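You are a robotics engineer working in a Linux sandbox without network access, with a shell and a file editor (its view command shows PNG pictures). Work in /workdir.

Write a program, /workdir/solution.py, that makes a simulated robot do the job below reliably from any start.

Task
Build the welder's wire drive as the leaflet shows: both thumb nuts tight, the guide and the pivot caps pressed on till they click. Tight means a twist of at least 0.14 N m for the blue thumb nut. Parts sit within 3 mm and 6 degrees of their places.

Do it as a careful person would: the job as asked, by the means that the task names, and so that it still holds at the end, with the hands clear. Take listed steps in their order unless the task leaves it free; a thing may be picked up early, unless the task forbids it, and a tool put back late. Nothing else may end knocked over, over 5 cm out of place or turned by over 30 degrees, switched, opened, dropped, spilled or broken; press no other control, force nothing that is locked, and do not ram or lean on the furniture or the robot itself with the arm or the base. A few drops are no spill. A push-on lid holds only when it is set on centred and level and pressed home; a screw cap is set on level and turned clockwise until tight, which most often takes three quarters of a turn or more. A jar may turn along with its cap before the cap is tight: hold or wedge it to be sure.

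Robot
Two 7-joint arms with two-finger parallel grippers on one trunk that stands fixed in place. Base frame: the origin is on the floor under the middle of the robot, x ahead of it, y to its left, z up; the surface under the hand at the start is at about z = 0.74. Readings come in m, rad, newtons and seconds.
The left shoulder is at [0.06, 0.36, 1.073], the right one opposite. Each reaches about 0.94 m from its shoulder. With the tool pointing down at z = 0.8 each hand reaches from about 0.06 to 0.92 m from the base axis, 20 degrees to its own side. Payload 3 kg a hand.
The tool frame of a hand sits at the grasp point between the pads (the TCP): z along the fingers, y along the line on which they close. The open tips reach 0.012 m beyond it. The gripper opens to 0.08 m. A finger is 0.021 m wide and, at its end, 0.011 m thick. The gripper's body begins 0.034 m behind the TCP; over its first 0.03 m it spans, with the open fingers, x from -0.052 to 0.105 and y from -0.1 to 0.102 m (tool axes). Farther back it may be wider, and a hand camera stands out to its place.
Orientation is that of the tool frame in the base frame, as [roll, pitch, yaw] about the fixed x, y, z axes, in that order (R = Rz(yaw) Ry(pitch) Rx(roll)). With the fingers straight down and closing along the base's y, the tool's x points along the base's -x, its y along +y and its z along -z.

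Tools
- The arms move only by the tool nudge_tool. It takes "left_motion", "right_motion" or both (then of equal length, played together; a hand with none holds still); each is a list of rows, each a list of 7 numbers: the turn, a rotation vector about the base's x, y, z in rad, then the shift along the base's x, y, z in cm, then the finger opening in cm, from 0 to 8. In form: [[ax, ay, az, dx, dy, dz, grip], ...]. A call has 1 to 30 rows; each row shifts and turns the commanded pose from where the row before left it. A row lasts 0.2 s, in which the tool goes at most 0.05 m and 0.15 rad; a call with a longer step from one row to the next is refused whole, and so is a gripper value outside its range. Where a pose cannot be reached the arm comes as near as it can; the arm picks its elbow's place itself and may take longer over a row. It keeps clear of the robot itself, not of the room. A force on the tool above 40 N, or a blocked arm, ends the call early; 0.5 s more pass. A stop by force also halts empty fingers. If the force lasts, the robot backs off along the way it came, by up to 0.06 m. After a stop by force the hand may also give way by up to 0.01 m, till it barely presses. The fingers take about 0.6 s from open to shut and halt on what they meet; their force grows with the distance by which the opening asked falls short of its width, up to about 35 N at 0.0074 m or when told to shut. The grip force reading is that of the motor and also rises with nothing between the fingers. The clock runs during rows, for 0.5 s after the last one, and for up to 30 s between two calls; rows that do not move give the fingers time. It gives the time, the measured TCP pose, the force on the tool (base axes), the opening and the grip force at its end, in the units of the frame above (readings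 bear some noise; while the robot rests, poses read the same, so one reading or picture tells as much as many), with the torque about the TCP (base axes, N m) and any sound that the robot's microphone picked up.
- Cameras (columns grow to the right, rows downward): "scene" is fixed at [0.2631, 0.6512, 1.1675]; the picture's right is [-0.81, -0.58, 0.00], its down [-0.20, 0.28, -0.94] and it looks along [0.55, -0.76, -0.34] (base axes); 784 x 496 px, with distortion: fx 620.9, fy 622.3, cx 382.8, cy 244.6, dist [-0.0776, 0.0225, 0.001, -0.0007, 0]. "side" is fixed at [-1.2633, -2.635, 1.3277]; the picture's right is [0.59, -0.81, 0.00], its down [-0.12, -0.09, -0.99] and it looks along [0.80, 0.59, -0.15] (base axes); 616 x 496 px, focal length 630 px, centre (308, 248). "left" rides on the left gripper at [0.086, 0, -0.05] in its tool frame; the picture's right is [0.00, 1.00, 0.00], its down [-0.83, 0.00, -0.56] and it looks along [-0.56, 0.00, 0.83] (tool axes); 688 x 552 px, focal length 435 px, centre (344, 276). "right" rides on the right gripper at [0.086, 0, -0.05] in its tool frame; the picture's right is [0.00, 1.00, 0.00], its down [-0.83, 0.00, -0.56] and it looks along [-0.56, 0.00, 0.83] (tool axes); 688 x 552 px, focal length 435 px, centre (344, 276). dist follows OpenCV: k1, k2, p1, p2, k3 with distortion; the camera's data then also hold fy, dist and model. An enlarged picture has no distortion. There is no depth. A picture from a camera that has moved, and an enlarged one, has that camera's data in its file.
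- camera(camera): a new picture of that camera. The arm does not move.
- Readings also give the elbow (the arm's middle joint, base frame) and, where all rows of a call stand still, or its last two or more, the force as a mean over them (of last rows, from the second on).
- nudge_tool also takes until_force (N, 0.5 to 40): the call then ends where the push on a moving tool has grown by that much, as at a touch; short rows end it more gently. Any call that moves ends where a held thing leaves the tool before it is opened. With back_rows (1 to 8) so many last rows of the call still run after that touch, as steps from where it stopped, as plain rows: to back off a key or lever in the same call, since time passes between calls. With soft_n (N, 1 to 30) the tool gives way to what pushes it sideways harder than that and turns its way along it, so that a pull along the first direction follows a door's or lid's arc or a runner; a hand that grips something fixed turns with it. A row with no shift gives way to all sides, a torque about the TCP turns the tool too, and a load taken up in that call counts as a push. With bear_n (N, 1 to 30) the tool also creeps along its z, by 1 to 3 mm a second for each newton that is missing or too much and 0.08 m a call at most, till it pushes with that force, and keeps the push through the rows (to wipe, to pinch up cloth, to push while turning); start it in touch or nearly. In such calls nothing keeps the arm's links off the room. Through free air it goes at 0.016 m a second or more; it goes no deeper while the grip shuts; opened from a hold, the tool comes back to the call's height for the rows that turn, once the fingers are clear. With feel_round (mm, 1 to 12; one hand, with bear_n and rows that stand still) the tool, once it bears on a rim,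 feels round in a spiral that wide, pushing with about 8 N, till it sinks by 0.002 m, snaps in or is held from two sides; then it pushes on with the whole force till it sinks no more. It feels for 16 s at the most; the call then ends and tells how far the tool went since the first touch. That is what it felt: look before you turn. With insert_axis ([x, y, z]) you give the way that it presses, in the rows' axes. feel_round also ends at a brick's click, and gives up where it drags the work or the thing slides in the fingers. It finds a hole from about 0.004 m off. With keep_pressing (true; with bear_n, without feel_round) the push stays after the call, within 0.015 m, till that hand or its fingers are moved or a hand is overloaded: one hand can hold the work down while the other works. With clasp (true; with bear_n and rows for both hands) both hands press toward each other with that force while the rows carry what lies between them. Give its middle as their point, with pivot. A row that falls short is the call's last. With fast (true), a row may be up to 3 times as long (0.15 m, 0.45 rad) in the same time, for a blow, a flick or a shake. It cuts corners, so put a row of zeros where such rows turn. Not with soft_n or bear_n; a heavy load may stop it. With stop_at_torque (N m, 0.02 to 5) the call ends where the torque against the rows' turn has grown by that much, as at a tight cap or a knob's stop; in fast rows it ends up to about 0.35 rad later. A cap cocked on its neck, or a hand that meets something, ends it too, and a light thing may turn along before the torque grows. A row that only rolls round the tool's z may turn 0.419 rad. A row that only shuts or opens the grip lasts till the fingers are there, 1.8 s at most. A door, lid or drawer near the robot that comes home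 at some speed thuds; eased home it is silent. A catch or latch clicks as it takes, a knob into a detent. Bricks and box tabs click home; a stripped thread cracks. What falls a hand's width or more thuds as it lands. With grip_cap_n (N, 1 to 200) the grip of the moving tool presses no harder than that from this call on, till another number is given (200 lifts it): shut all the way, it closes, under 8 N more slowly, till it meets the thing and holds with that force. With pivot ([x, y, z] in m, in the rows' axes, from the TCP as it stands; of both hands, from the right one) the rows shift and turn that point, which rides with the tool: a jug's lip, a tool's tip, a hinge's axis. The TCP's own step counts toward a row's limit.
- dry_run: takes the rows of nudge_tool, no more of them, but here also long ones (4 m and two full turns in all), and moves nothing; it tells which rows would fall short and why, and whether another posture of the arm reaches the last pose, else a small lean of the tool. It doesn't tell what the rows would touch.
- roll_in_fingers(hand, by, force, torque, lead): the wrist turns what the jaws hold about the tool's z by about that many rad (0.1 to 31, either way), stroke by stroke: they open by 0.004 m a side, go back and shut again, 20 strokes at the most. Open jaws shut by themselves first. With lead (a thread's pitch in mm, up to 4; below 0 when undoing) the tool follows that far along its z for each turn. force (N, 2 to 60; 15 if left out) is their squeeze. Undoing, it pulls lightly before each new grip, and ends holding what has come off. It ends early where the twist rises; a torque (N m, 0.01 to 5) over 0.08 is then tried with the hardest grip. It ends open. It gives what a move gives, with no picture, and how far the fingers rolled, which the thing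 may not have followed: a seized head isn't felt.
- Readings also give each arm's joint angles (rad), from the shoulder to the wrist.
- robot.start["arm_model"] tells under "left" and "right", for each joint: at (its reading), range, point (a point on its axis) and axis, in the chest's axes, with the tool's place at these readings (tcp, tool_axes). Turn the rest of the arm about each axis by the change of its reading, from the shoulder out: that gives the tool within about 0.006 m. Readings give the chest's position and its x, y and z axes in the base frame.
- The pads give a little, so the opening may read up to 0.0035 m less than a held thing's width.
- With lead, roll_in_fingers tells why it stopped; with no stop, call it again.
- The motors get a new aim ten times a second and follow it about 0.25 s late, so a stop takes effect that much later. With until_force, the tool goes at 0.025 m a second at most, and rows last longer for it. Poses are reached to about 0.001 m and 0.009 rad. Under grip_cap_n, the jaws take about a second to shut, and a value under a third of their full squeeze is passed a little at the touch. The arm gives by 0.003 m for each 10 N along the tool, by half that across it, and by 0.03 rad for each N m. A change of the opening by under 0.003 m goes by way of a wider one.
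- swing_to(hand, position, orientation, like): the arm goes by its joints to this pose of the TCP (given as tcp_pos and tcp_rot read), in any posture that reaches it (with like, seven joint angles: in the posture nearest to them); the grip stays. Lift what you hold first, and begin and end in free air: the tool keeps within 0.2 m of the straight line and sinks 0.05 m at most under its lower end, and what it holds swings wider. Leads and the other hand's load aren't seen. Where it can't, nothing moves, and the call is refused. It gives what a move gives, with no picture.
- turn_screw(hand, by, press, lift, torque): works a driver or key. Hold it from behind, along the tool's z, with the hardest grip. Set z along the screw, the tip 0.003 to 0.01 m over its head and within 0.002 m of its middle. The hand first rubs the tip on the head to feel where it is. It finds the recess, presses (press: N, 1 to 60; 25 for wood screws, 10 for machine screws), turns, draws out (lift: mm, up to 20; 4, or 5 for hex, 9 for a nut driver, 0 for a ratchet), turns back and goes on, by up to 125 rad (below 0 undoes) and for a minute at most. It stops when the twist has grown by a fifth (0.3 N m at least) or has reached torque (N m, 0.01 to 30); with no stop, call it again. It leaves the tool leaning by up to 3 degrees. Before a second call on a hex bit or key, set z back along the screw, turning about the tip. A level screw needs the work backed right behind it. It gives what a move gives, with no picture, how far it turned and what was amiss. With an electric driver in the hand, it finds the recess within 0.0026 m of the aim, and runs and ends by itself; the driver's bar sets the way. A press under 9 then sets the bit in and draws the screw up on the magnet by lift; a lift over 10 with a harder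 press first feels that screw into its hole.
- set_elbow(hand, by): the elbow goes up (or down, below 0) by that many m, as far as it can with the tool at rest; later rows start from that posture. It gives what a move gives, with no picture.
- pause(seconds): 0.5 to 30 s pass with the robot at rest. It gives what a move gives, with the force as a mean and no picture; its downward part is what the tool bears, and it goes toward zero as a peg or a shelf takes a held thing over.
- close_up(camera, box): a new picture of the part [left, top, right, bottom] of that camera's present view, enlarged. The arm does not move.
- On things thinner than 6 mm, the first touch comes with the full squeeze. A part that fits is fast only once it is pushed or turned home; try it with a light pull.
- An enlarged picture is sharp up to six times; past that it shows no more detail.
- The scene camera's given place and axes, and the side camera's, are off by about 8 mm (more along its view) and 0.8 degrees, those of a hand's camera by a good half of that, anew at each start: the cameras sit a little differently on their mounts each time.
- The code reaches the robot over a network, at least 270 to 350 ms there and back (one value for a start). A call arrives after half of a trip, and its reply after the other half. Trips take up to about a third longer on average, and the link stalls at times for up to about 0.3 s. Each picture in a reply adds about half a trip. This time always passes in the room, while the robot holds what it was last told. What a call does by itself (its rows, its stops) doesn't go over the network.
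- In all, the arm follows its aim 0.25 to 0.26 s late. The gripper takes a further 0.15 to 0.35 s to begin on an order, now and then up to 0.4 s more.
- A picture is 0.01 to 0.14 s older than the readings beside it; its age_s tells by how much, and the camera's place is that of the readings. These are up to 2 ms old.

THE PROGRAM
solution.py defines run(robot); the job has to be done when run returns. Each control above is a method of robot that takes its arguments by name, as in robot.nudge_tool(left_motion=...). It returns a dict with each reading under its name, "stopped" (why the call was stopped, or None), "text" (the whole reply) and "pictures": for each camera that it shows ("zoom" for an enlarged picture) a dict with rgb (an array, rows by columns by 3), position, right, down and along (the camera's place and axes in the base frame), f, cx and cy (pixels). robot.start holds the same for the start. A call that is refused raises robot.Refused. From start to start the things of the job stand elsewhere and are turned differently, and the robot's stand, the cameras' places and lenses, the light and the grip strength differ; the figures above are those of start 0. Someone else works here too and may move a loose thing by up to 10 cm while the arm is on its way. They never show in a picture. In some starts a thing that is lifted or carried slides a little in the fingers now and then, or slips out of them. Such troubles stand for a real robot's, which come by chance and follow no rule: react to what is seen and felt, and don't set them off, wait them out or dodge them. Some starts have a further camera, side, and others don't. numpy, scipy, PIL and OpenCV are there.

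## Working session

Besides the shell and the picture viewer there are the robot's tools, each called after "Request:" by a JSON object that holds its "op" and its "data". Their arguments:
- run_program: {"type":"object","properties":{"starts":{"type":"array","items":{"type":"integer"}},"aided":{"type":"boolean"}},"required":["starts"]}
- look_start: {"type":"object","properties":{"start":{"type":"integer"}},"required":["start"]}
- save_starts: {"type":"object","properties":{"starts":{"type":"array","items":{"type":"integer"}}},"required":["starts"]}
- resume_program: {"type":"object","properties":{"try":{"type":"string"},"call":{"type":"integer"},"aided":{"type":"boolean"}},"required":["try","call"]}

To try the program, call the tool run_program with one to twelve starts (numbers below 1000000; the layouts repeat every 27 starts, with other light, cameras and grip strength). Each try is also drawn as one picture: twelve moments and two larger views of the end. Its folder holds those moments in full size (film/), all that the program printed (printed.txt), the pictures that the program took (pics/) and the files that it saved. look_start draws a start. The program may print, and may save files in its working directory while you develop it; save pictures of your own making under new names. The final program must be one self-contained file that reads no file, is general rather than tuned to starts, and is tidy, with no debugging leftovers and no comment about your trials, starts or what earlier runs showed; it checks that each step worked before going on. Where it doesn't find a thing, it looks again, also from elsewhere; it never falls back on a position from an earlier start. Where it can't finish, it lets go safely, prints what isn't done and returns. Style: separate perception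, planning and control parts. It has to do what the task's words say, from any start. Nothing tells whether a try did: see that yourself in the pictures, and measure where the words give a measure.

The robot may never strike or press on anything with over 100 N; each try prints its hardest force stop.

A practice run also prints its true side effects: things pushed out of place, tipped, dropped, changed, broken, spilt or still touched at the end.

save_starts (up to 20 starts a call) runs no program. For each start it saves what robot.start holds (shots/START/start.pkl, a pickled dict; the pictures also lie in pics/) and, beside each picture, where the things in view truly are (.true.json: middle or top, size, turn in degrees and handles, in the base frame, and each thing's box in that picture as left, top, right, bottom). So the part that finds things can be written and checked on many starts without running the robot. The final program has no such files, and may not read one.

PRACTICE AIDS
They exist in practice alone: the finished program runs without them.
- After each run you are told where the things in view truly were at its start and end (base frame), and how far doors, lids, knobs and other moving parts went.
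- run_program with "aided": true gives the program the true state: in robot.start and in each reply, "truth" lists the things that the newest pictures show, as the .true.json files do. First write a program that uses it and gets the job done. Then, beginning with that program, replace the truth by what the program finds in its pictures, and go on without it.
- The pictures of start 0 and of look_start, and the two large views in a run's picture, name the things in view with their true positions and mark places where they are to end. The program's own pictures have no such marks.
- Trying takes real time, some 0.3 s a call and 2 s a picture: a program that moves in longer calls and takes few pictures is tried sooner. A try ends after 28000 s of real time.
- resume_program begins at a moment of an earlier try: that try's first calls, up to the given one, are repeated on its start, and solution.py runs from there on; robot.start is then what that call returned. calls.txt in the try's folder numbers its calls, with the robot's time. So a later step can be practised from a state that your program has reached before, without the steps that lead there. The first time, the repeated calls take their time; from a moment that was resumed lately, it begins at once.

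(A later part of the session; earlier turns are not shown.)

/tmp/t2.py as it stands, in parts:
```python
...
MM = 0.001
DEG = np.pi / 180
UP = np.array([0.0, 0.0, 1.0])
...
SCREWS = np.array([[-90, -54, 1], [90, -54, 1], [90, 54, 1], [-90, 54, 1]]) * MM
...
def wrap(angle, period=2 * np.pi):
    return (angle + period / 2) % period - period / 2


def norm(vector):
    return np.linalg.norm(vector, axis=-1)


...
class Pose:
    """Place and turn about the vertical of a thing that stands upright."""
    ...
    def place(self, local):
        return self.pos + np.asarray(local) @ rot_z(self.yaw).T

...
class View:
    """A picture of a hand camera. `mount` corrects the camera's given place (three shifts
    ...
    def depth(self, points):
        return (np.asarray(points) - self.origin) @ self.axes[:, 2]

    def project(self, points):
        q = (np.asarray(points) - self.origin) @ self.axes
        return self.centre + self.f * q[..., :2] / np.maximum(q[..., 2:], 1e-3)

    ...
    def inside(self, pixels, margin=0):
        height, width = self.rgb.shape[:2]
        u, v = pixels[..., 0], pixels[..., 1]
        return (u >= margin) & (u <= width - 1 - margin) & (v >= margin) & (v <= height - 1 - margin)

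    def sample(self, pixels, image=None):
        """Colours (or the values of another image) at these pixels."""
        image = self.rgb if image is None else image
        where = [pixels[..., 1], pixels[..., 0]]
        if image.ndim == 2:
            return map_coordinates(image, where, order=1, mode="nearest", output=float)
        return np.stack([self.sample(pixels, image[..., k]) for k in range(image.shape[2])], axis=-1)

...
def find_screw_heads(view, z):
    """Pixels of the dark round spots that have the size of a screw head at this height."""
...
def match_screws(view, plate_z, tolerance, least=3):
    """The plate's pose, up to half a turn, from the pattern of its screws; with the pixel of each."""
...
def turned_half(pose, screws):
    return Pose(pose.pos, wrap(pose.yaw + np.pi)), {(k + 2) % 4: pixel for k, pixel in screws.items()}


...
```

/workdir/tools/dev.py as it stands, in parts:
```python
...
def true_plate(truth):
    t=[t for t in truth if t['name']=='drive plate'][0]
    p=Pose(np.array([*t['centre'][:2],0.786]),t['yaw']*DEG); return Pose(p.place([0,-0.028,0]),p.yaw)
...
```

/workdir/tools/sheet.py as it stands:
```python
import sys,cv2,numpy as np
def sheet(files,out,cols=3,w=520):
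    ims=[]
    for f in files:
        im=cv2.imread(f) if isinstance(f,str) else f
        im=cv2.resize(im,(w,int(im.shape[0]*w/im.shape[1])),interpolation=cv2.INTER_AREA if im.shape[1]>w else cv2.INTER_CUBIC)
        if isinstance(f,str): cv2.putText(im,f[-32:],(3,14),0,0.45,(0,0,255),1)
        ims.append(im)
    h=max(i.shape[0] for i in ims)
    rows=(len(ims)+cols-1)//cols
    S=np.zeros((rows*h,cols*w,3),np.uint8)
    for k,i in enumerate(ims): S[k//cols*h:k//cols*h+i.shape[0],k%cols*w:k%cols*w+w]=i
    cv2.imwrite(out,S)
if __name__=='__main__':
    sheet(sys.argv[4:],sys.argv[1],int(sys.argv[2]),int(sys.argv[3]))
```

Request:
{"op": "run_program", "data": {"starts": [27,32,33,35,41,46], "aided": true}}

```text
start 27: the program ran to its end; ended at 48 s after 30 calls; force stops 0; side effects: none; picture: runs/010_start27/film.png
truly, at the start (base frame, m): drive plate middle [0.759, 0.192, 0.787], turned 15.0 degrees; brass pinion middle [0.714, -0.109, 0.77], turned 173.0 degrees; black roll gear middle [0.768, -0.007, 0.768], turned 96.0 degrees; silver feed roll middle [0.69, -0.178, 0.766], turned -110.0 degrees; red pressure arm middle [0.906, -0.103, 0.773], turned 160.0 degrees; black roll gear middle [0.848, -0.035, 0.768], turned 145.0 degrees; silver feed roll middle [0.756, -0.202, 0.766], turned -110.0 degrees; red pressure arm middle [0.88, -0.187, 0.773], turned -110.0 degrees; blue thumb nut middle [0.753, -0.071, 0.77], turned -114.0 degrees; yellow pivot cap middle [0.791, -0.17, 0.767], turned 147.0 degrees; blue thumb nut middle [0.83, -0.138, 0.77], turned -110.0 degrees; yellow pivot cap middle [0.84, -0.235, 0.767], turned -74.0 degrees; white wire guide middle [0.803, -0.087, 0.774], turned 19.0 degrees; drive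 parts board middle [0.805, -0.124, 0.75], turned -110.0 degrees
truly, at the end (base frame, m): drive plate middle [0.759, 0.192, 0.787], turned 15.0 degrees; brass pinion middle [0.714, -0.109, 0.77], turned 173.0 degrees; black roll gear middle [0.768, -0.007, 0.768], turned 96.0 degrees; silver feed roll middle [0.69, -0.178, 0.766], turned -110.0 degrees; red pressure arm middle [0.906, -0.103, 0.773], turned 160.0 degrees; black roll gear middle [0.848, -0.035, 0.768], turned 145.0 degrees; silver feed roll middle [0.756, -0.202, 0.766], turned -110.0 degrees; red pressure arm middle [0.88, -0.187, 0.773], turned -110.0 degrees; blue thumb nut middle [0.753, -0.071, 0.77], turned -114.0 degrees; yellow pivot cap middle [0.791, -0.17, 0.767], turned 147.0 degrees; blue thumb nut middle [0.83, -0.138, 0.77], turned -110.0 degrees; yellow pivot cap middle [0.84, -0.235, 0.767], turned -74.0 degrees; white wire guide middle [0.803, -0.087, 0.774], turned 19.0 degrees; drive parts board middle [0.805, -0.124, 0.75], turned -110.0 degrees; drive leaflet middle [1.115, 0.069, 0.873], turned -96.0 degrees
mount [4.38 0.32 4.16] [-0.02  0.13  0.74] plate [765.79 162.69 786.21] 14.706838098169218 rms 0.23948820019719158 [4, 4, 4, 4, 4, 4]
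0 0.11367553362004978
-70 0.020441927156083395
90 0.013635163699580843
180 0.13879532154143914

start 32: the program ran to its end; ended at 53 s after 29 calls; force stops 0; side effects: none; picture: runs/010_start32/film.png
truly, at the start (base frame, m): drive plate middle [0.709, 0.244, 0.787], turned -88.0 degrees; brass pinion middle [0.649, -0.067, 0.77], turned 103.0 degrees; black roll gear middle [0.706, 0.039, 0.768], turned -119.0 degrees; silver feed roll middle [0.618, -0.112, 0.766], turned -119.0 degrees; red pressure arm middle [0.857, -0.054, 0.773], turned -119.0 degrees; black roll gear middle [0.776, 0.001, 0.768], turned -119.0 degrees; silver feed roll middle [0.679, -0.146, 0.766], turned -119.0 degrees; red pressure arm middle [0.804, -0.15, 0.773], turned -119.0 degrees; blue thumb nut middle [0.683, -0.015, 0.77], turned -70.0 degrees; yellow pivot cap middle [0.752, -0.142, 0.767], turned -119.0 degrees; blue thumb nut middle [0.712, -0.108, 0.77], turned -141.0 degrees; yellow pivot cap middle [0.716, -0.061, 0.767], turned 48.0 degrees; white wire guide middle [0.835, -0.003, 0.774], turned 2.0 degrees; drive parts board middle [0.74, -0.076, 0.75], turned -119.0 degrees
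truly, at the end (base frame, m): drive plate middle [0.709, 0.244, 0.787], turned -88.0 degrees; brass pinion middle [0.649, -0.067, 0.77], turned 103.0 degrees; black roll gear middle [0.706, 0.039, 0.768], turned -119.0 degrees; silver feed roll middle [0.618, -0.112, 0.766], turned -119.0 degrees; red pressure arm middle [0.857, -0.054, 0.773], turned -119.0 degrees; black roll gear middle [0.776, 0.001, 0.768], turned -119.0 degrees; silver feed roll middle [0.679, -0.146, 0.766], turned -119.0 degrees; red pressure arm middle [0.804, -0.15, 0.773], turned -119.0 degrees; blue thumb nut middle [0.683, -0.015, 0.77], turned -70.0 degrees; yellow pivot cap middle [0.752, -0.142, 0.767], turned -119.0 degrees; blue thumb nut middle [0.712, -0.108, 0.77], turned -141.0 degrees; yellow pivot cap middle [0.716, -0.061, 0.767], turned 48.0 degrees; white wire guide middle [0.835, -0.003, 0.774], turned 2.0 degrees; drive parts board middle [0.74, -0.076, 0.75], turned -119.0 degrees
no match
mount [1.54 1.33 0.3 ] [-0.24 -0.45  0.05] plate [681.15 242.36 786.52] -87.74109363011152 rms 0.20843085689986174 [3, 3, 4, 4, 4]
0 0.15733362266654993
-70 0.0641352043809178
90 0.05740815209180239
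180 0.18305374218347747

start 33: the program ran to its end; ended at 53 s after 29 calls; force stops 0; side effects: none; picture: runs/010_start33/film.png
truly, at the start (base frame, m): drive plate middle [0.785, 0.165, 0.787], turned -154.0 degrees; brass pinion middle [0.627, -0.205, 0.77], turned 5.0 degrees; black roll gear middle [0.623, -0.089, 0.768], turned 155.0 degrees; silver feed roll middle [0.667, -0.267, 0.766], turned 103.0 degrees; red pressure arm middle [0.812, -0.053, 0.773], turned 14.0 degrees; black roll gear middle [0.72, -0.113, 0.768], turned 177.0 degrees; silver feed roll middle [0.719, -0.264, 0.766], turned -83.0 degrees; red pressure arm middle [0.844, -0.234, 0.773], turned 110.0 degrees; blue thumb nut middle [0.793, -0.258, 0.77], turned 100.0 degrees; yellow pivot cap middle [0.711, -0.203, 0.767], turned -112.0 degrees; blue thumb nut middle [0.756, -0.173, 0.77], turned -83.0 degrees; yellow pivot cap middle [0.796, -0.173, 0.767], turned -81.0 degrees; white wire guide middle [0.772, -0.1, 0.774], turned 44.0 degrees; drive parts board middle [0.728, -0.172, 0.75], turned -83.0 degrees
truly, at the end (base frame, m): drive plate middle [0.785, 0.165, 0.787], turned -154.0 degrees; brass pinion middle [0.627, -0.205, 0.77], turned 5.0 degrees; black roll gear middle [0.623, -0.089, 0.768], turned 155.0 degrees; silver feed roll middle [0.667, -0.267, 0.766], turned 103.0 degrees; red pressure arm middle [0.812, -0.053, 0.773], turned 14.0 degrees; black roll gear middle [0.72, -0.113, 0.768], turned 177.0 degrees; silver feed roll middle [0.719, -0.264, 0.766], turned -83.0 degrees; red pressure arm middle [0.844, -0.234, 0.773], turned 110.0 degrees; blue thumb nut middle [0.793, -0.258, 0.77], turned 100.0 degrees;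 yellow pivot cap middle [0.711, -0.203, 0.767], turned -112.0 degrees; blue thumb nut middle [0.756, -0.173, 0.77], turned -83.0 degrees; yellow pivot cap middle [0.796, -0.173, 0.767], turned -81.0 degrees; white wire guide middle [0.772, -0.1, 0.774], turned 44.0 degrees; drive parts board middle [0.728, -0.172, 0.75], turned -83.0 degrees
no match
mount [ 6.53 -3.22 -0.61] [-0.43  0.29 -0.11] plate [771.84 190.19 786.14] -153.88357898746665 rms 0.20102833047830496 [4, 4, 4, 4, 4]
0 0.199287759650967
-70 0.1061514425204011
90 0.09951324829481967
180 0.22568034192192826

start 35: the program ran to its end; ended at 54 s after 29 calls; force stops 0; side effects: none; picture: runs/010_start35/film.png
truly, at the start (base frame, m): drive plate middle [0.771, 0.165, 0.787], turned -139.0 degrees; brass pinion middle [0.632, -0.127, 0.77], turned -102.0 degrees; black roll gear middle [0.656, -0.04, 0.768], turned -102.0 degrees; silver feed roll middle [0.614, -0.21, 0.766], turned -102.0 degrees; red pressure arm middle [0.739, -0.03, 0.773], turned 167.0 degrees; black roll gear middle [0.717, -0.087, 0.768], turned 105.0 degrees; silver feed roll middle [0.682, -0.225, 0.766], turned -102.0 degrees; red pressure arm middle [0.828, -0.153, 0.773], turned -90.0 degrees; blue thumb nut middle [0.69, -0.14, 0.77], turned -102.0 degrees; yellow pivot cap middle [0.751, -0.201, 0.767], turned -102.0 degrees; blue thumb nut middle [0.796, -0.237, 0.77], turned -89.0 degrees; yellow pivot cap middle [0.74, -0.248, 0.767], turned -102.0 degrees; white wire guide middle [0.841, -0.078, 0.774], turned -132.0 degrees; drive parts board middle [0.721, -0.141, 0.75], turned -102.0 degrees
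truly, at the end (base frame, m): drive plate middle [0.771, 0.165, 0.787], turned -139.0 degrees; brass pinion middle [0.632, -0.127, 0.77], turned -102.0 degrees; black roll gear middle [0.656, -0.04, 0.768], turned -102.0 degrees; silver feed roll middle [0.614, -0.21, 0.766], turned -102.0 degrees; red pressure arm middle [0.739, -0.03, 0.773], turned 167.0 degrees; black roll gear middle [0.717, -0.087, 0.768], turned 105.0 degrees; silver feed roll middle [0.682, -0.225, 0.766], turned -102.0 degrees; red pressure arm middle [0.828, -0.153, 0.773], turned -90.0 degrees; blue thumb nut middle [0.69, -0.14, 0.77], turned -102.0 degrees; yellow pivot cap middle [0.751, -0.201, 0.767], turned -102.0 degrees; blue thumb nut middle [0.796, -0.237, 0.77], turned -89.0 degrees; yellow pivot cap middle [0.74, -0.248, 0.767], turned -102.0 degrees; white wire guide middle [0.841, -0.078, 0.774], turned -132.0 degrees; drive parts board middle [0.721, -0.141, 0.75], turned -102.0 degrees; brown mailer right front ear middle [0.814, -0.123, 0.616], turned to -0.0 degrees (shut 90.0, open 0.0); tee weld specimen middle [0.823, -0.3, 0.623], turned -90.0 degrees
truly, parts that move: brown mailer left front ear turns from 90 (shut) to 0 (open) degrees: -0 at the start, -0 to -0 on the way, -0 at the end; brown mailer right front ear turns from 90 (shut) to 0 (open) degrees: -0 at the start, -0 to -0 on the way, -0 at the end; brown mailer front wall turns from 90 (shut) to 0 (open) degrees: 0 at the start, 0 to 0 on the way, 0 at the end
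mount [-1.27  1.06 -3.21] [ 0.15  0.34 -0.39] plate [753.35 186.03 786.42] -139.19951942562582 rms 0.189692893503795 [4, 4, 3, 4, 4, 4]
0 0.1969648953647325
-70 0.10382421700560007
90 0.09718074030626556
180 0.22331740076792012

start 41: the program ran to its end; ended at 54 s after 29 calls; force stops 0; side effects: none; picture: runs/010_start41/film.png
truly, at the start (base frame, m): drive plate middle [0.727, 0.303, 0.787], turned 99.0 degrees; brass pinion middle [0.674, -0.004, 0.77], turned 173.0 degrees; black roll gear middle [0.68, 0.077, 0.768], turned -118.0 degrees; silver feed roll middle [0.593, -0.075, 0.766], turned -118.0 degrees; red pressure arm middle [0.852, -0.02, 0.773], turned -117.0 degrees; black roll gear middle [0.782, 0.035, 0.768], turned -148.0 degrees; silver feed roll middle [0.655, -0.108, 0.766], turned -118.0 degrees; red pressure arm middle [0.794, -0.093, 0.773], turned -43.0 degrees; blue thumb nut middle [0.669, -0.063, 0.77], turned 71.0 degrees; yellow pivot cap middle [0.718, -0.098, 0.767], turned -47.0 degrees; blue thumb nut middle [0.737, -0.056, 0.77], turned -118.0 degrees; yellow pivot cap middle [0.732, -0.008, 0.767], turned 102.0 degrees; white wire guide middle [0.756, -0.178, 0.774], turned -49.0 degrees; drive parts board middle [0.715, -0.038, 0.75], turned -118.0 degrees
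truly, at the end (base frame, m): drive plate middle [0.727, 0.303, 0.787], turned 99.0 degrees; brass pinion middle [0.674, -0.004, 0.77], turned 173.0 degrees; black roll gear middle [0.68, 0.077, 0.768], turned -118.0 degrees; silver feed roll middle [0.593, -0.075, 0.766], turned -118.0 degrees; red pressure arm middle [0.852, -0.02, 0.773], turned -117.0 degrees; black roll gear middle [0.782, 0.035, 0.768], turned -148.0 degrees; silver feed roll middle [0.655, -0.108, 0.766], turned -118.0 degrees; red pressure arm middle [0.794, -0.093, 0.773], turned -43.0 degrees; blue thumb nut middle [0.669, -0.063, 0.77], turned 71.0 degrees; yellow pivot cap middle [0.718, -0.098, 0.767], turned -47.0 degrees; blue thumb nut middle [0.737, -0.056, 0.77], turned -118.0 degrees; yellow pivot cap middle [0.732, -0.008, 0.767], turned 102.0 degrees; white wire guide middle [0.756, -0.178, 0.774], turned -49.0 degrees; drive parts board middle [0.715, -0.038, 0.75], turned -118.0 degrees; drive leaflet middle [1.052, 0.105, 0.873], turned -95.0 degrees
no match
mount [ 1.38 -2.12  2.57] [ 0.01 -0.01  0.17] plate [755.36 309.18 786.43] 99.35946420508823 rms 0.15039157636186445 [4, 4, 4, 4, 4]
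0 0.1642313413366333
-70 0.07104093863375605
90 0.0643275974276758
180 0.1900549948061735

start 46: the program ran to its end; ended at 51 s after 29 calls; force stops 0; side effects: none; picture: runs/010_start46/film.png
truly, at the start (base frame, m): drive plate middle [0.671, 0.436, 0.787], turned 32.0 degrees; brass pinion middle [0.629, 0.003, 0.77], turned -7.0 degrees; black roll gear middle [0.666, 0.082, 0.768], turned -100.0 degrees; silver feed roll middle [0.637, -0.058, 0.766], turned -8.0 degrees; red pressure arm middle [0.838, 0.041, 0.773], turned -100.0 degrees; black roll gear middle [0.722, 0.041, 0.768], turned 170.0 degrees; silver feed roll middle [0.698, -0.102, 0.766], turned -100.0 degrees; red pressure arm middle [0.816, -0.072, 0.773], turned 63.0 degrees; blue thumb nut middle [0.704, -0.016, 0.77], turned -100.0 degrees; yellow pivot cap middle [0.789, 0.053, 0.767], turned -24.0 degrees; blue thumb nut middle [0.738, 0.094, 0.77], turned -152.0 degrees; yellow pivot cap middle [0.737, -0.135, 0.767], turned 27.0 degrees; white wire guide middle [0.731, -0.06, 0.774], turned 47.0 degrees; drive parts board middle [0.734, -0.017, 0.75], turned -100.0 degrees
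truly, at the end (base frame, m): drive plate middle [0.671, 0.436, 0.787], turned 32.0 degrees; brass pinion middle [0.629, 0.003, 0.77], turned -7.0 degrees; black roll gear middle [0.666, 0.082, 0.768], turned -100.0 degrees; silver feed roll middle [0.637, -0.058, 0.766], turned -8.0 degrees; red pressure arm middle [0.838, 0.041, 0.773], turned -100.0 degrees; black roll gear middle [0.722, 0.041, 0.768], turned 170.0 degrees; silver feed roll middle [0.698, -0.102, 0.766], turned -100.0 degrees; red pressure arm middle [0.816, -0.072, 0.773], turned 63.0 degrees; blue thumb nut middle [0.704, -0.016, 0.77], turned -100.0 degrees; yellow pivot cap middle [0.789, 0.053, 0.767], turned -24.0 degrees; blue thumb nut middle [0.738, 0.094, 0.77], turned -152.0 degrees; yellow pivot cap middle [0.737, -0.135, 0.767], turned 27.0 degrees; white wire guide middle [0.731, -0.06, 0.774], turned 47.0 degrees; drive parts board middle [0.734, -0.017, 0.75], turned -100.0 degrees
mount [-0.79 -5.25  1.31] [-0.6   0.08 -0.23] plate [686.12 410.11 786.2 ] 32.36284570633142 rms 0.20082341506009815 [4, 4, 4, 4, 4, 4]
0 0.13840924355979967
-70 0.04519252185859768
90 0.03842948251077882
180 0.16385800464223632
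```

```bash
cd /workdir; ls -l --time-style=full-iso runs/*/printed.txt | tail -6 | cut -c30-; du -sh runs; df -h /workdir | tail -1
```

```text
 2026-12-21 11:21:01.529601783 +0000 runs/010_start27/printed.txt
 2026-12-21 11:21:29.833602759 +0000 runs/010_start32/printed.txt
 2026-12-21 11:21:02.641601821 +0000 runs/010_start33/printed.txt
 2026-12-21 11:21:04.133601873 +0000 runs/010_start35/printed.txt
 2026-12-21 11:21:28.533602714 +0000 runs/010_start41/printed.txt
 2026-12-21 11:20:59.629601718 +0000 runs/010_start46/printed.txt
371M	runs
/dev/vda        252G  2.0G   80G   3% /
```

```bash
cd /workdir; cat > /tmp/t.py <<'E'
import glob
for d in sorted(glob.glob('runs/010_*')):
    L=pickle.load(open(d+'/log.pkl','rb')); plate=true_plate(L[0]['truth']); S=[]
    for l in L:
        if l['tag']!='cal': continue
        v=View(l['pic']); m=match_screws(v,0.786,6*MM)
        if not m: cv2.imwrite(f'v/nomatch{d[-2:]}.png',v.rgb[:,:,::-1]); print('nomatch',len(find_screw_heads(v,0.787))); continue
        if abs(wrap(m[0].yaw-plate.yaw))>1.5: m=turned_half(*m)
        S.append((v.picture,m[1]))
    def res(x,mode):
        pts=Pose(x[6:9],x[9]).place(SCREWS+np.sign(SCREWS)*[x[10],x[11],0]); out=[]
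        for pic,s in S:
            v=View(pic,x[:6]); v.f*=1+x[12]*mode; out.append(v.project(pts[list(s)])-np.array(list(s.values())))
        return np.concatenate(out).ravel()
    for mode in (0,1):
        f=least_squares(res,np.r_[np.zeros(6),plate.pos,plate.yaw,0,0,0],x_scale=MM,args=(mode,))
        print(d[-2:],'mount',f.x[:3]*1000,f.x[3:6]/DEG,'z',round(f.x[8]*1000,2),'d',f.x[10:12]*1000,'df%',round(f.x[12]*100,2),'rms',np.sqrt((f.fun**2).mean()).round(3))
E
cat src/*.py tools/dev.py /tmp/t.py > /tmp/t2.py; python3 /tmp/t2.py; python3 tools/sheet.py v/a.png 4 480 v/nomatch*.png runs/010_start{27,32,33,35,41}/pics/00[89]_right.png | head -3
```

```text
27 mount [4.24 0.26 0.8 ] [-0.04  0.18  0.68] z 786.19 d [1.29 0.78] df% 0.0 rms 0.235
27 mount [4.24 0.23 0.38] [-0.04  0.17  0.68] z 786.17 d [1.38 0.84] df% 0.08 rms 0.235
nomatch 3
32 mount [ 1.75  1.37 -9.47] [-0.23 -0.48  0.1 ] z 786.39 d [3.7  2.26] df% 0.0 rms 0.203
32 mount [  1.79   1.29 -12.12] [-0.24 -0.49  0.11] z 786.3 d [4.51 2.75] df% 0.25 rms 0.201
nomatch 3
33 mount [ 6.47 -3.21  3.69] [-0.45  0.27 -0.08] z 786.2 d [-1.63 -0.99] df% 0.0 rms 0.198
33 mount [ 6.47 -3.19  3.67] [-0.44  0.27 -0.08] z 786.22 d [-1.56 -0.94] df% -0.09 rms 0.198
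35 mount [ -1.36   1.17 -18.9 ] [ 0.16  0.35 -0.44] z 786.45 d [5.82 3.48] df% 0.0 rms 0.171
35 mount [ -1.35   1.22 -17.81] [ 0.17  0.35 -0.44] z 786.48 d [5.53 3.31] df% -0.15 rms 0.17
nomatch 2
41 mount [ 1.24 -2.05  9.36] [0.01 0.   0.13] z 786.44 d [-2.58 -1.55] df% 0.0 rms 0.148
41 mount [ 1.25 -2.13 10.17] [-0.01 -0.    0.14] z 786.37 d [-3.07 -1.84] df% 0.26 rms 0.145
46 mount [ -0.58  -5.55 -14.61] [-0.59  0.03 -0.15] z 786.26 d [6.   3.58] df% 0.0 rms 0.17
46 mount [ -0.57  -5.51 -14.24] [-0.58  0.03 -0.15] z 786.29 d [5.93 3.54] df% -0.1 rms 0.17[ WARN:0@0.073] global loadsave.cpp:275 findDecoder imread_('runs/010_start27/pics/00[89]_right.png'): can't open/read file: check file path/integrity
Traceback (most recent call last):
  File "/workdir/tools/sheet.py", line 15, in <module>
    sheet(sys.argv[4:],sys.argv[1],int(sys.argv[2]),int(sys.argv[3]))
    ~~~~~^^^^^^^^^^^^^^^^^^^^^^^^^^^^^^^^^^^^^^^^^^^^^^^^^^^^^^^^^^^^
  File "/workdir/tools/sheet.py", line 6, in sheet
    im=cv2.resize(im,(w,int(im.shape[0]*w/im.shape[1])),interpolation=cv2.INTER_AREA if im.shape[1]>w else cv2.INTER_CUBIC)
                            ^^^^^^^^
AttributeError: 'NoneType' object has no attribute 'shape'
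```

```bash
cd /workdir; cat > /tmp/s.py <<'E'
import pickle,sys,glob,numpy as np
sys.path.insert(0,'tools'); from sheet import sheet
ims=sorted(glob.glob('v/nomatch*'))
for d,k in (('27',[0,1,3]),('32',[3,2]),('33',[3]),('35',[3]),('41',[3]),('46',[3])):
    L=[l for l in pickle.load(open(f'runs/010_start{d}/log.pkl','rb')) if l['tag']=='board']
    ims+=[np.ascontiguousarray(L[i]['pic']['rgb'][:,:,::-1]) for i in k]
sheet(ims,'v/a.png',4,480)
E
python3 /tmp/s.py
```

```text
(no output)
```

View /workdir/v/a.png

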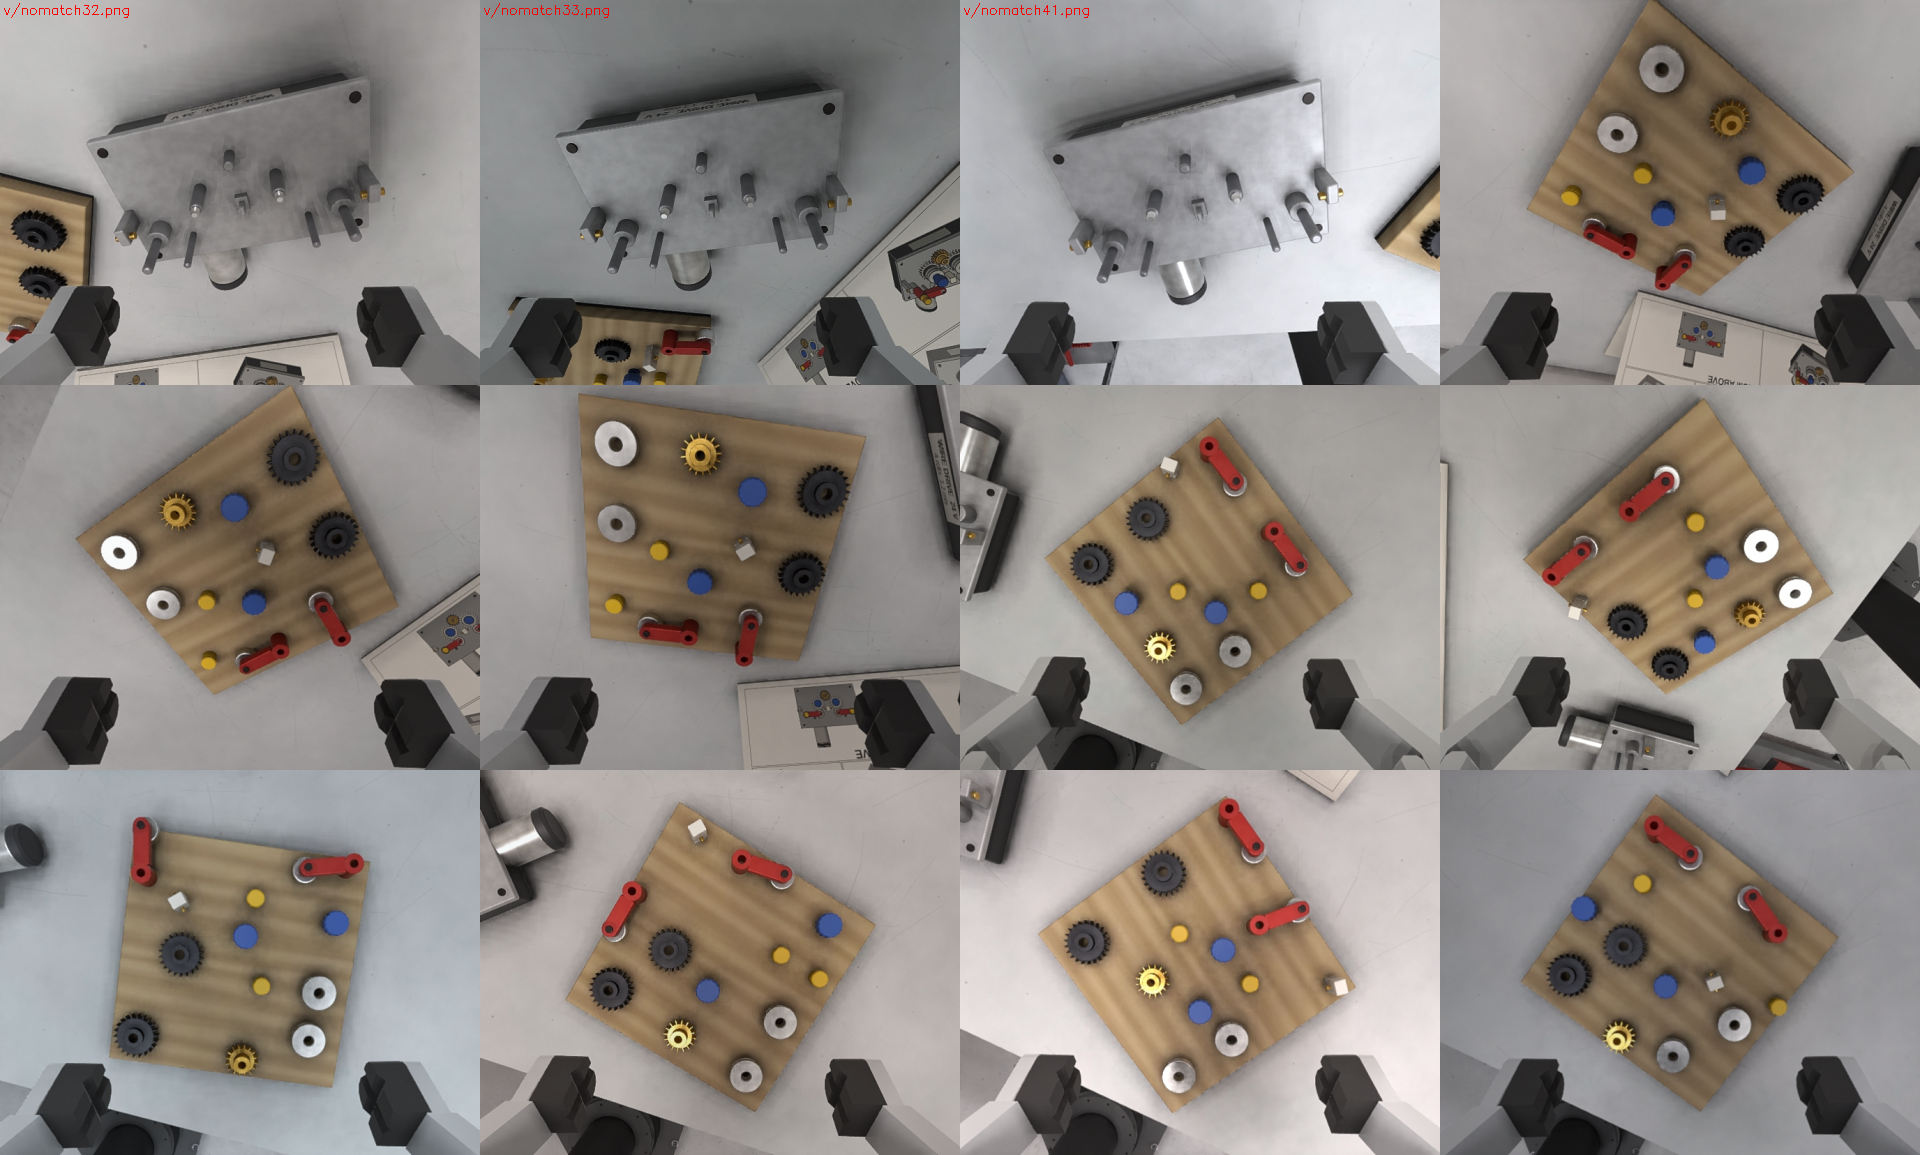

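```bash
cd /workdir; cat > src/b_view2.py <<'E'


# ---- outlines and their fit to a picture ---------------------------------------------

def ring(radius, z, x=0.0, near_side=False, span=(0, 360)):
    """Rows of (point, tangent, facing) along a level circle, from sizes in mm. An edge
    with a facing is seen only from that side."""
    count = int(np.clip(3 * radius, 20, 44) * (span[1] - span[0]) / 360)
    angle = (span[0] + (span[1] - span[0]) * (np.arange(count) + 0.5) / count) * DEG
    out = np.column_stack([np.cos(angle), np.sin(angle), 0 * angle])
    return np.stack([(radius * out + [x, 0, z]) * MM, np.cross(UP, out), out * near_side], axis=1)


def stroke(start, end, facing=(0, 0, 0), count=9):
    start, end = np.array(start, float), np.array(end, float)
    points = start + np.linspace(0.12, 0.88, count)[:, None] * (end - start)
    along = (end - start) / norm(end - start)
    return np.stack([points * MM, np.tile(along, (count, 1)), np.tile(facing, (count, 1))], axis=1)


def box_rim(half_x, half_y, z, near_side=False):
    corners = np.array([[half_x, -half_y, z], [half_x, half_y, z], [-half_x, half_y, z], [-half_x, -half_y, z]])
    facings = np.array([[1, 0, 0], [0, 1, 0], [-1, 0, 0], [0, -1, 0]]) * near_side
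    return np.concatenate([stroke(corners[k], corners[(k + 1) % 4], facings[k]) for k in range(4)])


def tones(view, blur):
    """The picture with its dark tones spread out, blurred by so many pixels."""
    return cv2.GaussianBlur(np.sqrt(view.rgb.astype(np.float32) + 6), (0, 0), blur)


def project_outline(view, outline, pos, axes):
    """Pixels, unit normals and visibility of an outline that has this place and these axes."""
    points, tangents, facings = (outline[:, k] @ axes.T for k in range(3))
    points = points + np.asarray(pos)[..., None, :]
    pixels = view.project(points)
    along = view.project(points + 0.2 * MM * tangents) - pixels
    normals = along[..., ::-1] * [1, -1] / np.maximum(norm(along), 1e-9)[..., None]
    sight = view.origin - points
    facing = (facings * sight).sum(axis=-1) >= 0.2 * norm(facings) * norm(sight[..., :2])
    return pixels, normals, facing & view.inside(pixels, 2)


class EdgeField:
    """Strength and direction of the edges in a picture, for scoring outlines."""

    def __init__(self, view, blur):
        self.view = view
        image = tones(view, blur)
        du, dv = (cv2.Sobel(image, cv2.CV_32F, *order) * blur / 8 for order in ((1, 0), (0, 1)))
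        doubled = (du ** 2 - dv ** 2).sum(axis=2) + 2j * (du * dv).sum(axis=2)
        strength = np.sqrt(np.abs(doubled))
        self.field = doubled / np.maximum(strength, 1e-6) / (strength + 0.3)

    def score(self, outline, places, axes, shown=None):
        """From 0 (no edges along the outline) toward 1, for each of the places."""
        pixels, normals, seen = project_outline(self.view, outline, places, axes)
        if shown is not None:
            seen = seen & shown
        height, width = self.field.shape
        u, v = (np.clip(np.rint(pixels[..., k]).astype(int), 0, size - 1) for k, size in enumerate((width, height)))
        match = (self.field[v, u] * (normals[..., 0] - 1j * normals[..., 1]) ** 2).real
        return (match * seen).sum(axis=-1) / np.maximum(seen.sum(axis=-1), 0.35 * len(outline))


def nearest_edges(view, image, pixels, normals, reach):
    """For each pixel, the offset along its normal of a strong edge close by, and a weight."""
    offsets = np.linspace(-2.5 * reach, 2.5 * reach, 41)
    step = offsets[1] - offsets[0]
    profile = view.sample(pixels[:, None] + offsets[:, None] * normals[:, None], image)
    slope = norm(gaussian_filter1d(profile, max(0.7 / step, 0.8), axis=1, order=1, mode="nearest")) / step
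    peak = (slope[:, 1:-1] >= slope[:, :-2]) & (slope[:, 1:-1] > slope[:, 2:])
    merit = np.sqrt(slope[:, 1:-1]) * np.exp(-0.5 * (offsets[1:-1] / reach) ** 2) * peak
    best = merit.argmax(axis=1) + 1
    rows = np.arange(len(pixels))
    before, at, after = (slope[rows, best + k] for k in (-1, 0, 1))
    refined = offsets[best] + 0.5 * step * (before - after) / np.minimum(before - 2 * at + after, -1e-9)
    found = merit.max(axis=1) > 0
    return np.where(found, refined, 0), found * at / (at + 0.15)


def polish(view, outline, placement, start, spread, reach, shown=True):
    """Fits the numbers that `placement` turns into (place, axes), so that the outline lies on
    the picture's edges. They are expected within `spread` of zero. Gives them, and the share
    of the outline that found an edge."""
    image = tones(view, 0.8)
    x, spread = np.array(start, float), np.array(spread)
    scale = view.f / view.depth(placement(x)[0])
    tight = max(0.2 * MM * scale, 0.5)
    for band in (1.0, 0.6, 0.4):
        pixels, normals, seen = project_outline(view, outline, *placement(x))
        seen = seen & shown
        if seen.sum() < 10:
            return x, 0.0
        pixels, normals, used = pixels[seen], normals[seen], outline[seen, 0]
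        offsets, weights = nearest_edges(view, image, pixels, normals, max(band * reach * scale, 1.0))

        def gaps(x):
            pos, axes = placement(x)
            return (((view.project(pos + used @ axes.T) - pixels) * normals).sum(axis=1) - offsets) / tight

        x = least_squares(lambda x: np.r_[weights * np.arcsinh(gaps(x)), x / spread], x, x_scale=spread).x
    return x, float(np.mean((np.abs(gaps(x)) < 2) & (weights > 0.3)))
E
cat > /tmp/t.py <<'E'
sys=__import__('sys'); sys.path.insert(0,'tools'); from sheet import sheet
A=pickle.load(open('runs/008_start9/log.pkl','rb')); B=pickle.load(open('runs/009_start9/log.pkl','rb'))
# top-down rectifications with mm grid, for measuring
ims=[]
for l,c,z,half in [(A[6],(0.600,0.092),16,26),(A[6],(0.600,0.092),10,26),(A[16],(0.608,0.005),21,20),(A[16],(0.608,0.005),10,20),(A[21],(0.735,0.035),28,14),(A[26],(0.624,-0.095),12,20),(B[0],(0.694,0.024),20,16),(B[16],(0.724,-0.036),14,12),(B[11],(0.797,0.081),24,38)]:
    v=View(l['pic'],l['mount']); g=np.linspace(-half,half,600)*MM; X,Y=np.meshgrid(g,-g)
    P=np.stack([X+c[0],Y+c[1],0*X+0.76+z*MM],-1); im=(255*(v.sample(v.project(P))/255)**0.6).astype(np.uint8)[:,:,::-1].copy()
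    for k in range(-half,half+1):
        if k%5==0:
            q=int(round((k+half)/(2*half)*599)); im[q,::3]=(0,255,0); im[::3,q]=(0,255,0)
    cv2.putText(im,f'z={z} px/mm={300/half:.2f}',(5,20),0,0.6,(255,255,0),2); ims.append(im)
sheet(ims,'v/a.png',3,600)
E
cat src/*.py tools/dev.py /tmp/t.py > /tmp/t2.py; python3 /tmp/t2.py
```

```text
(no output)
```

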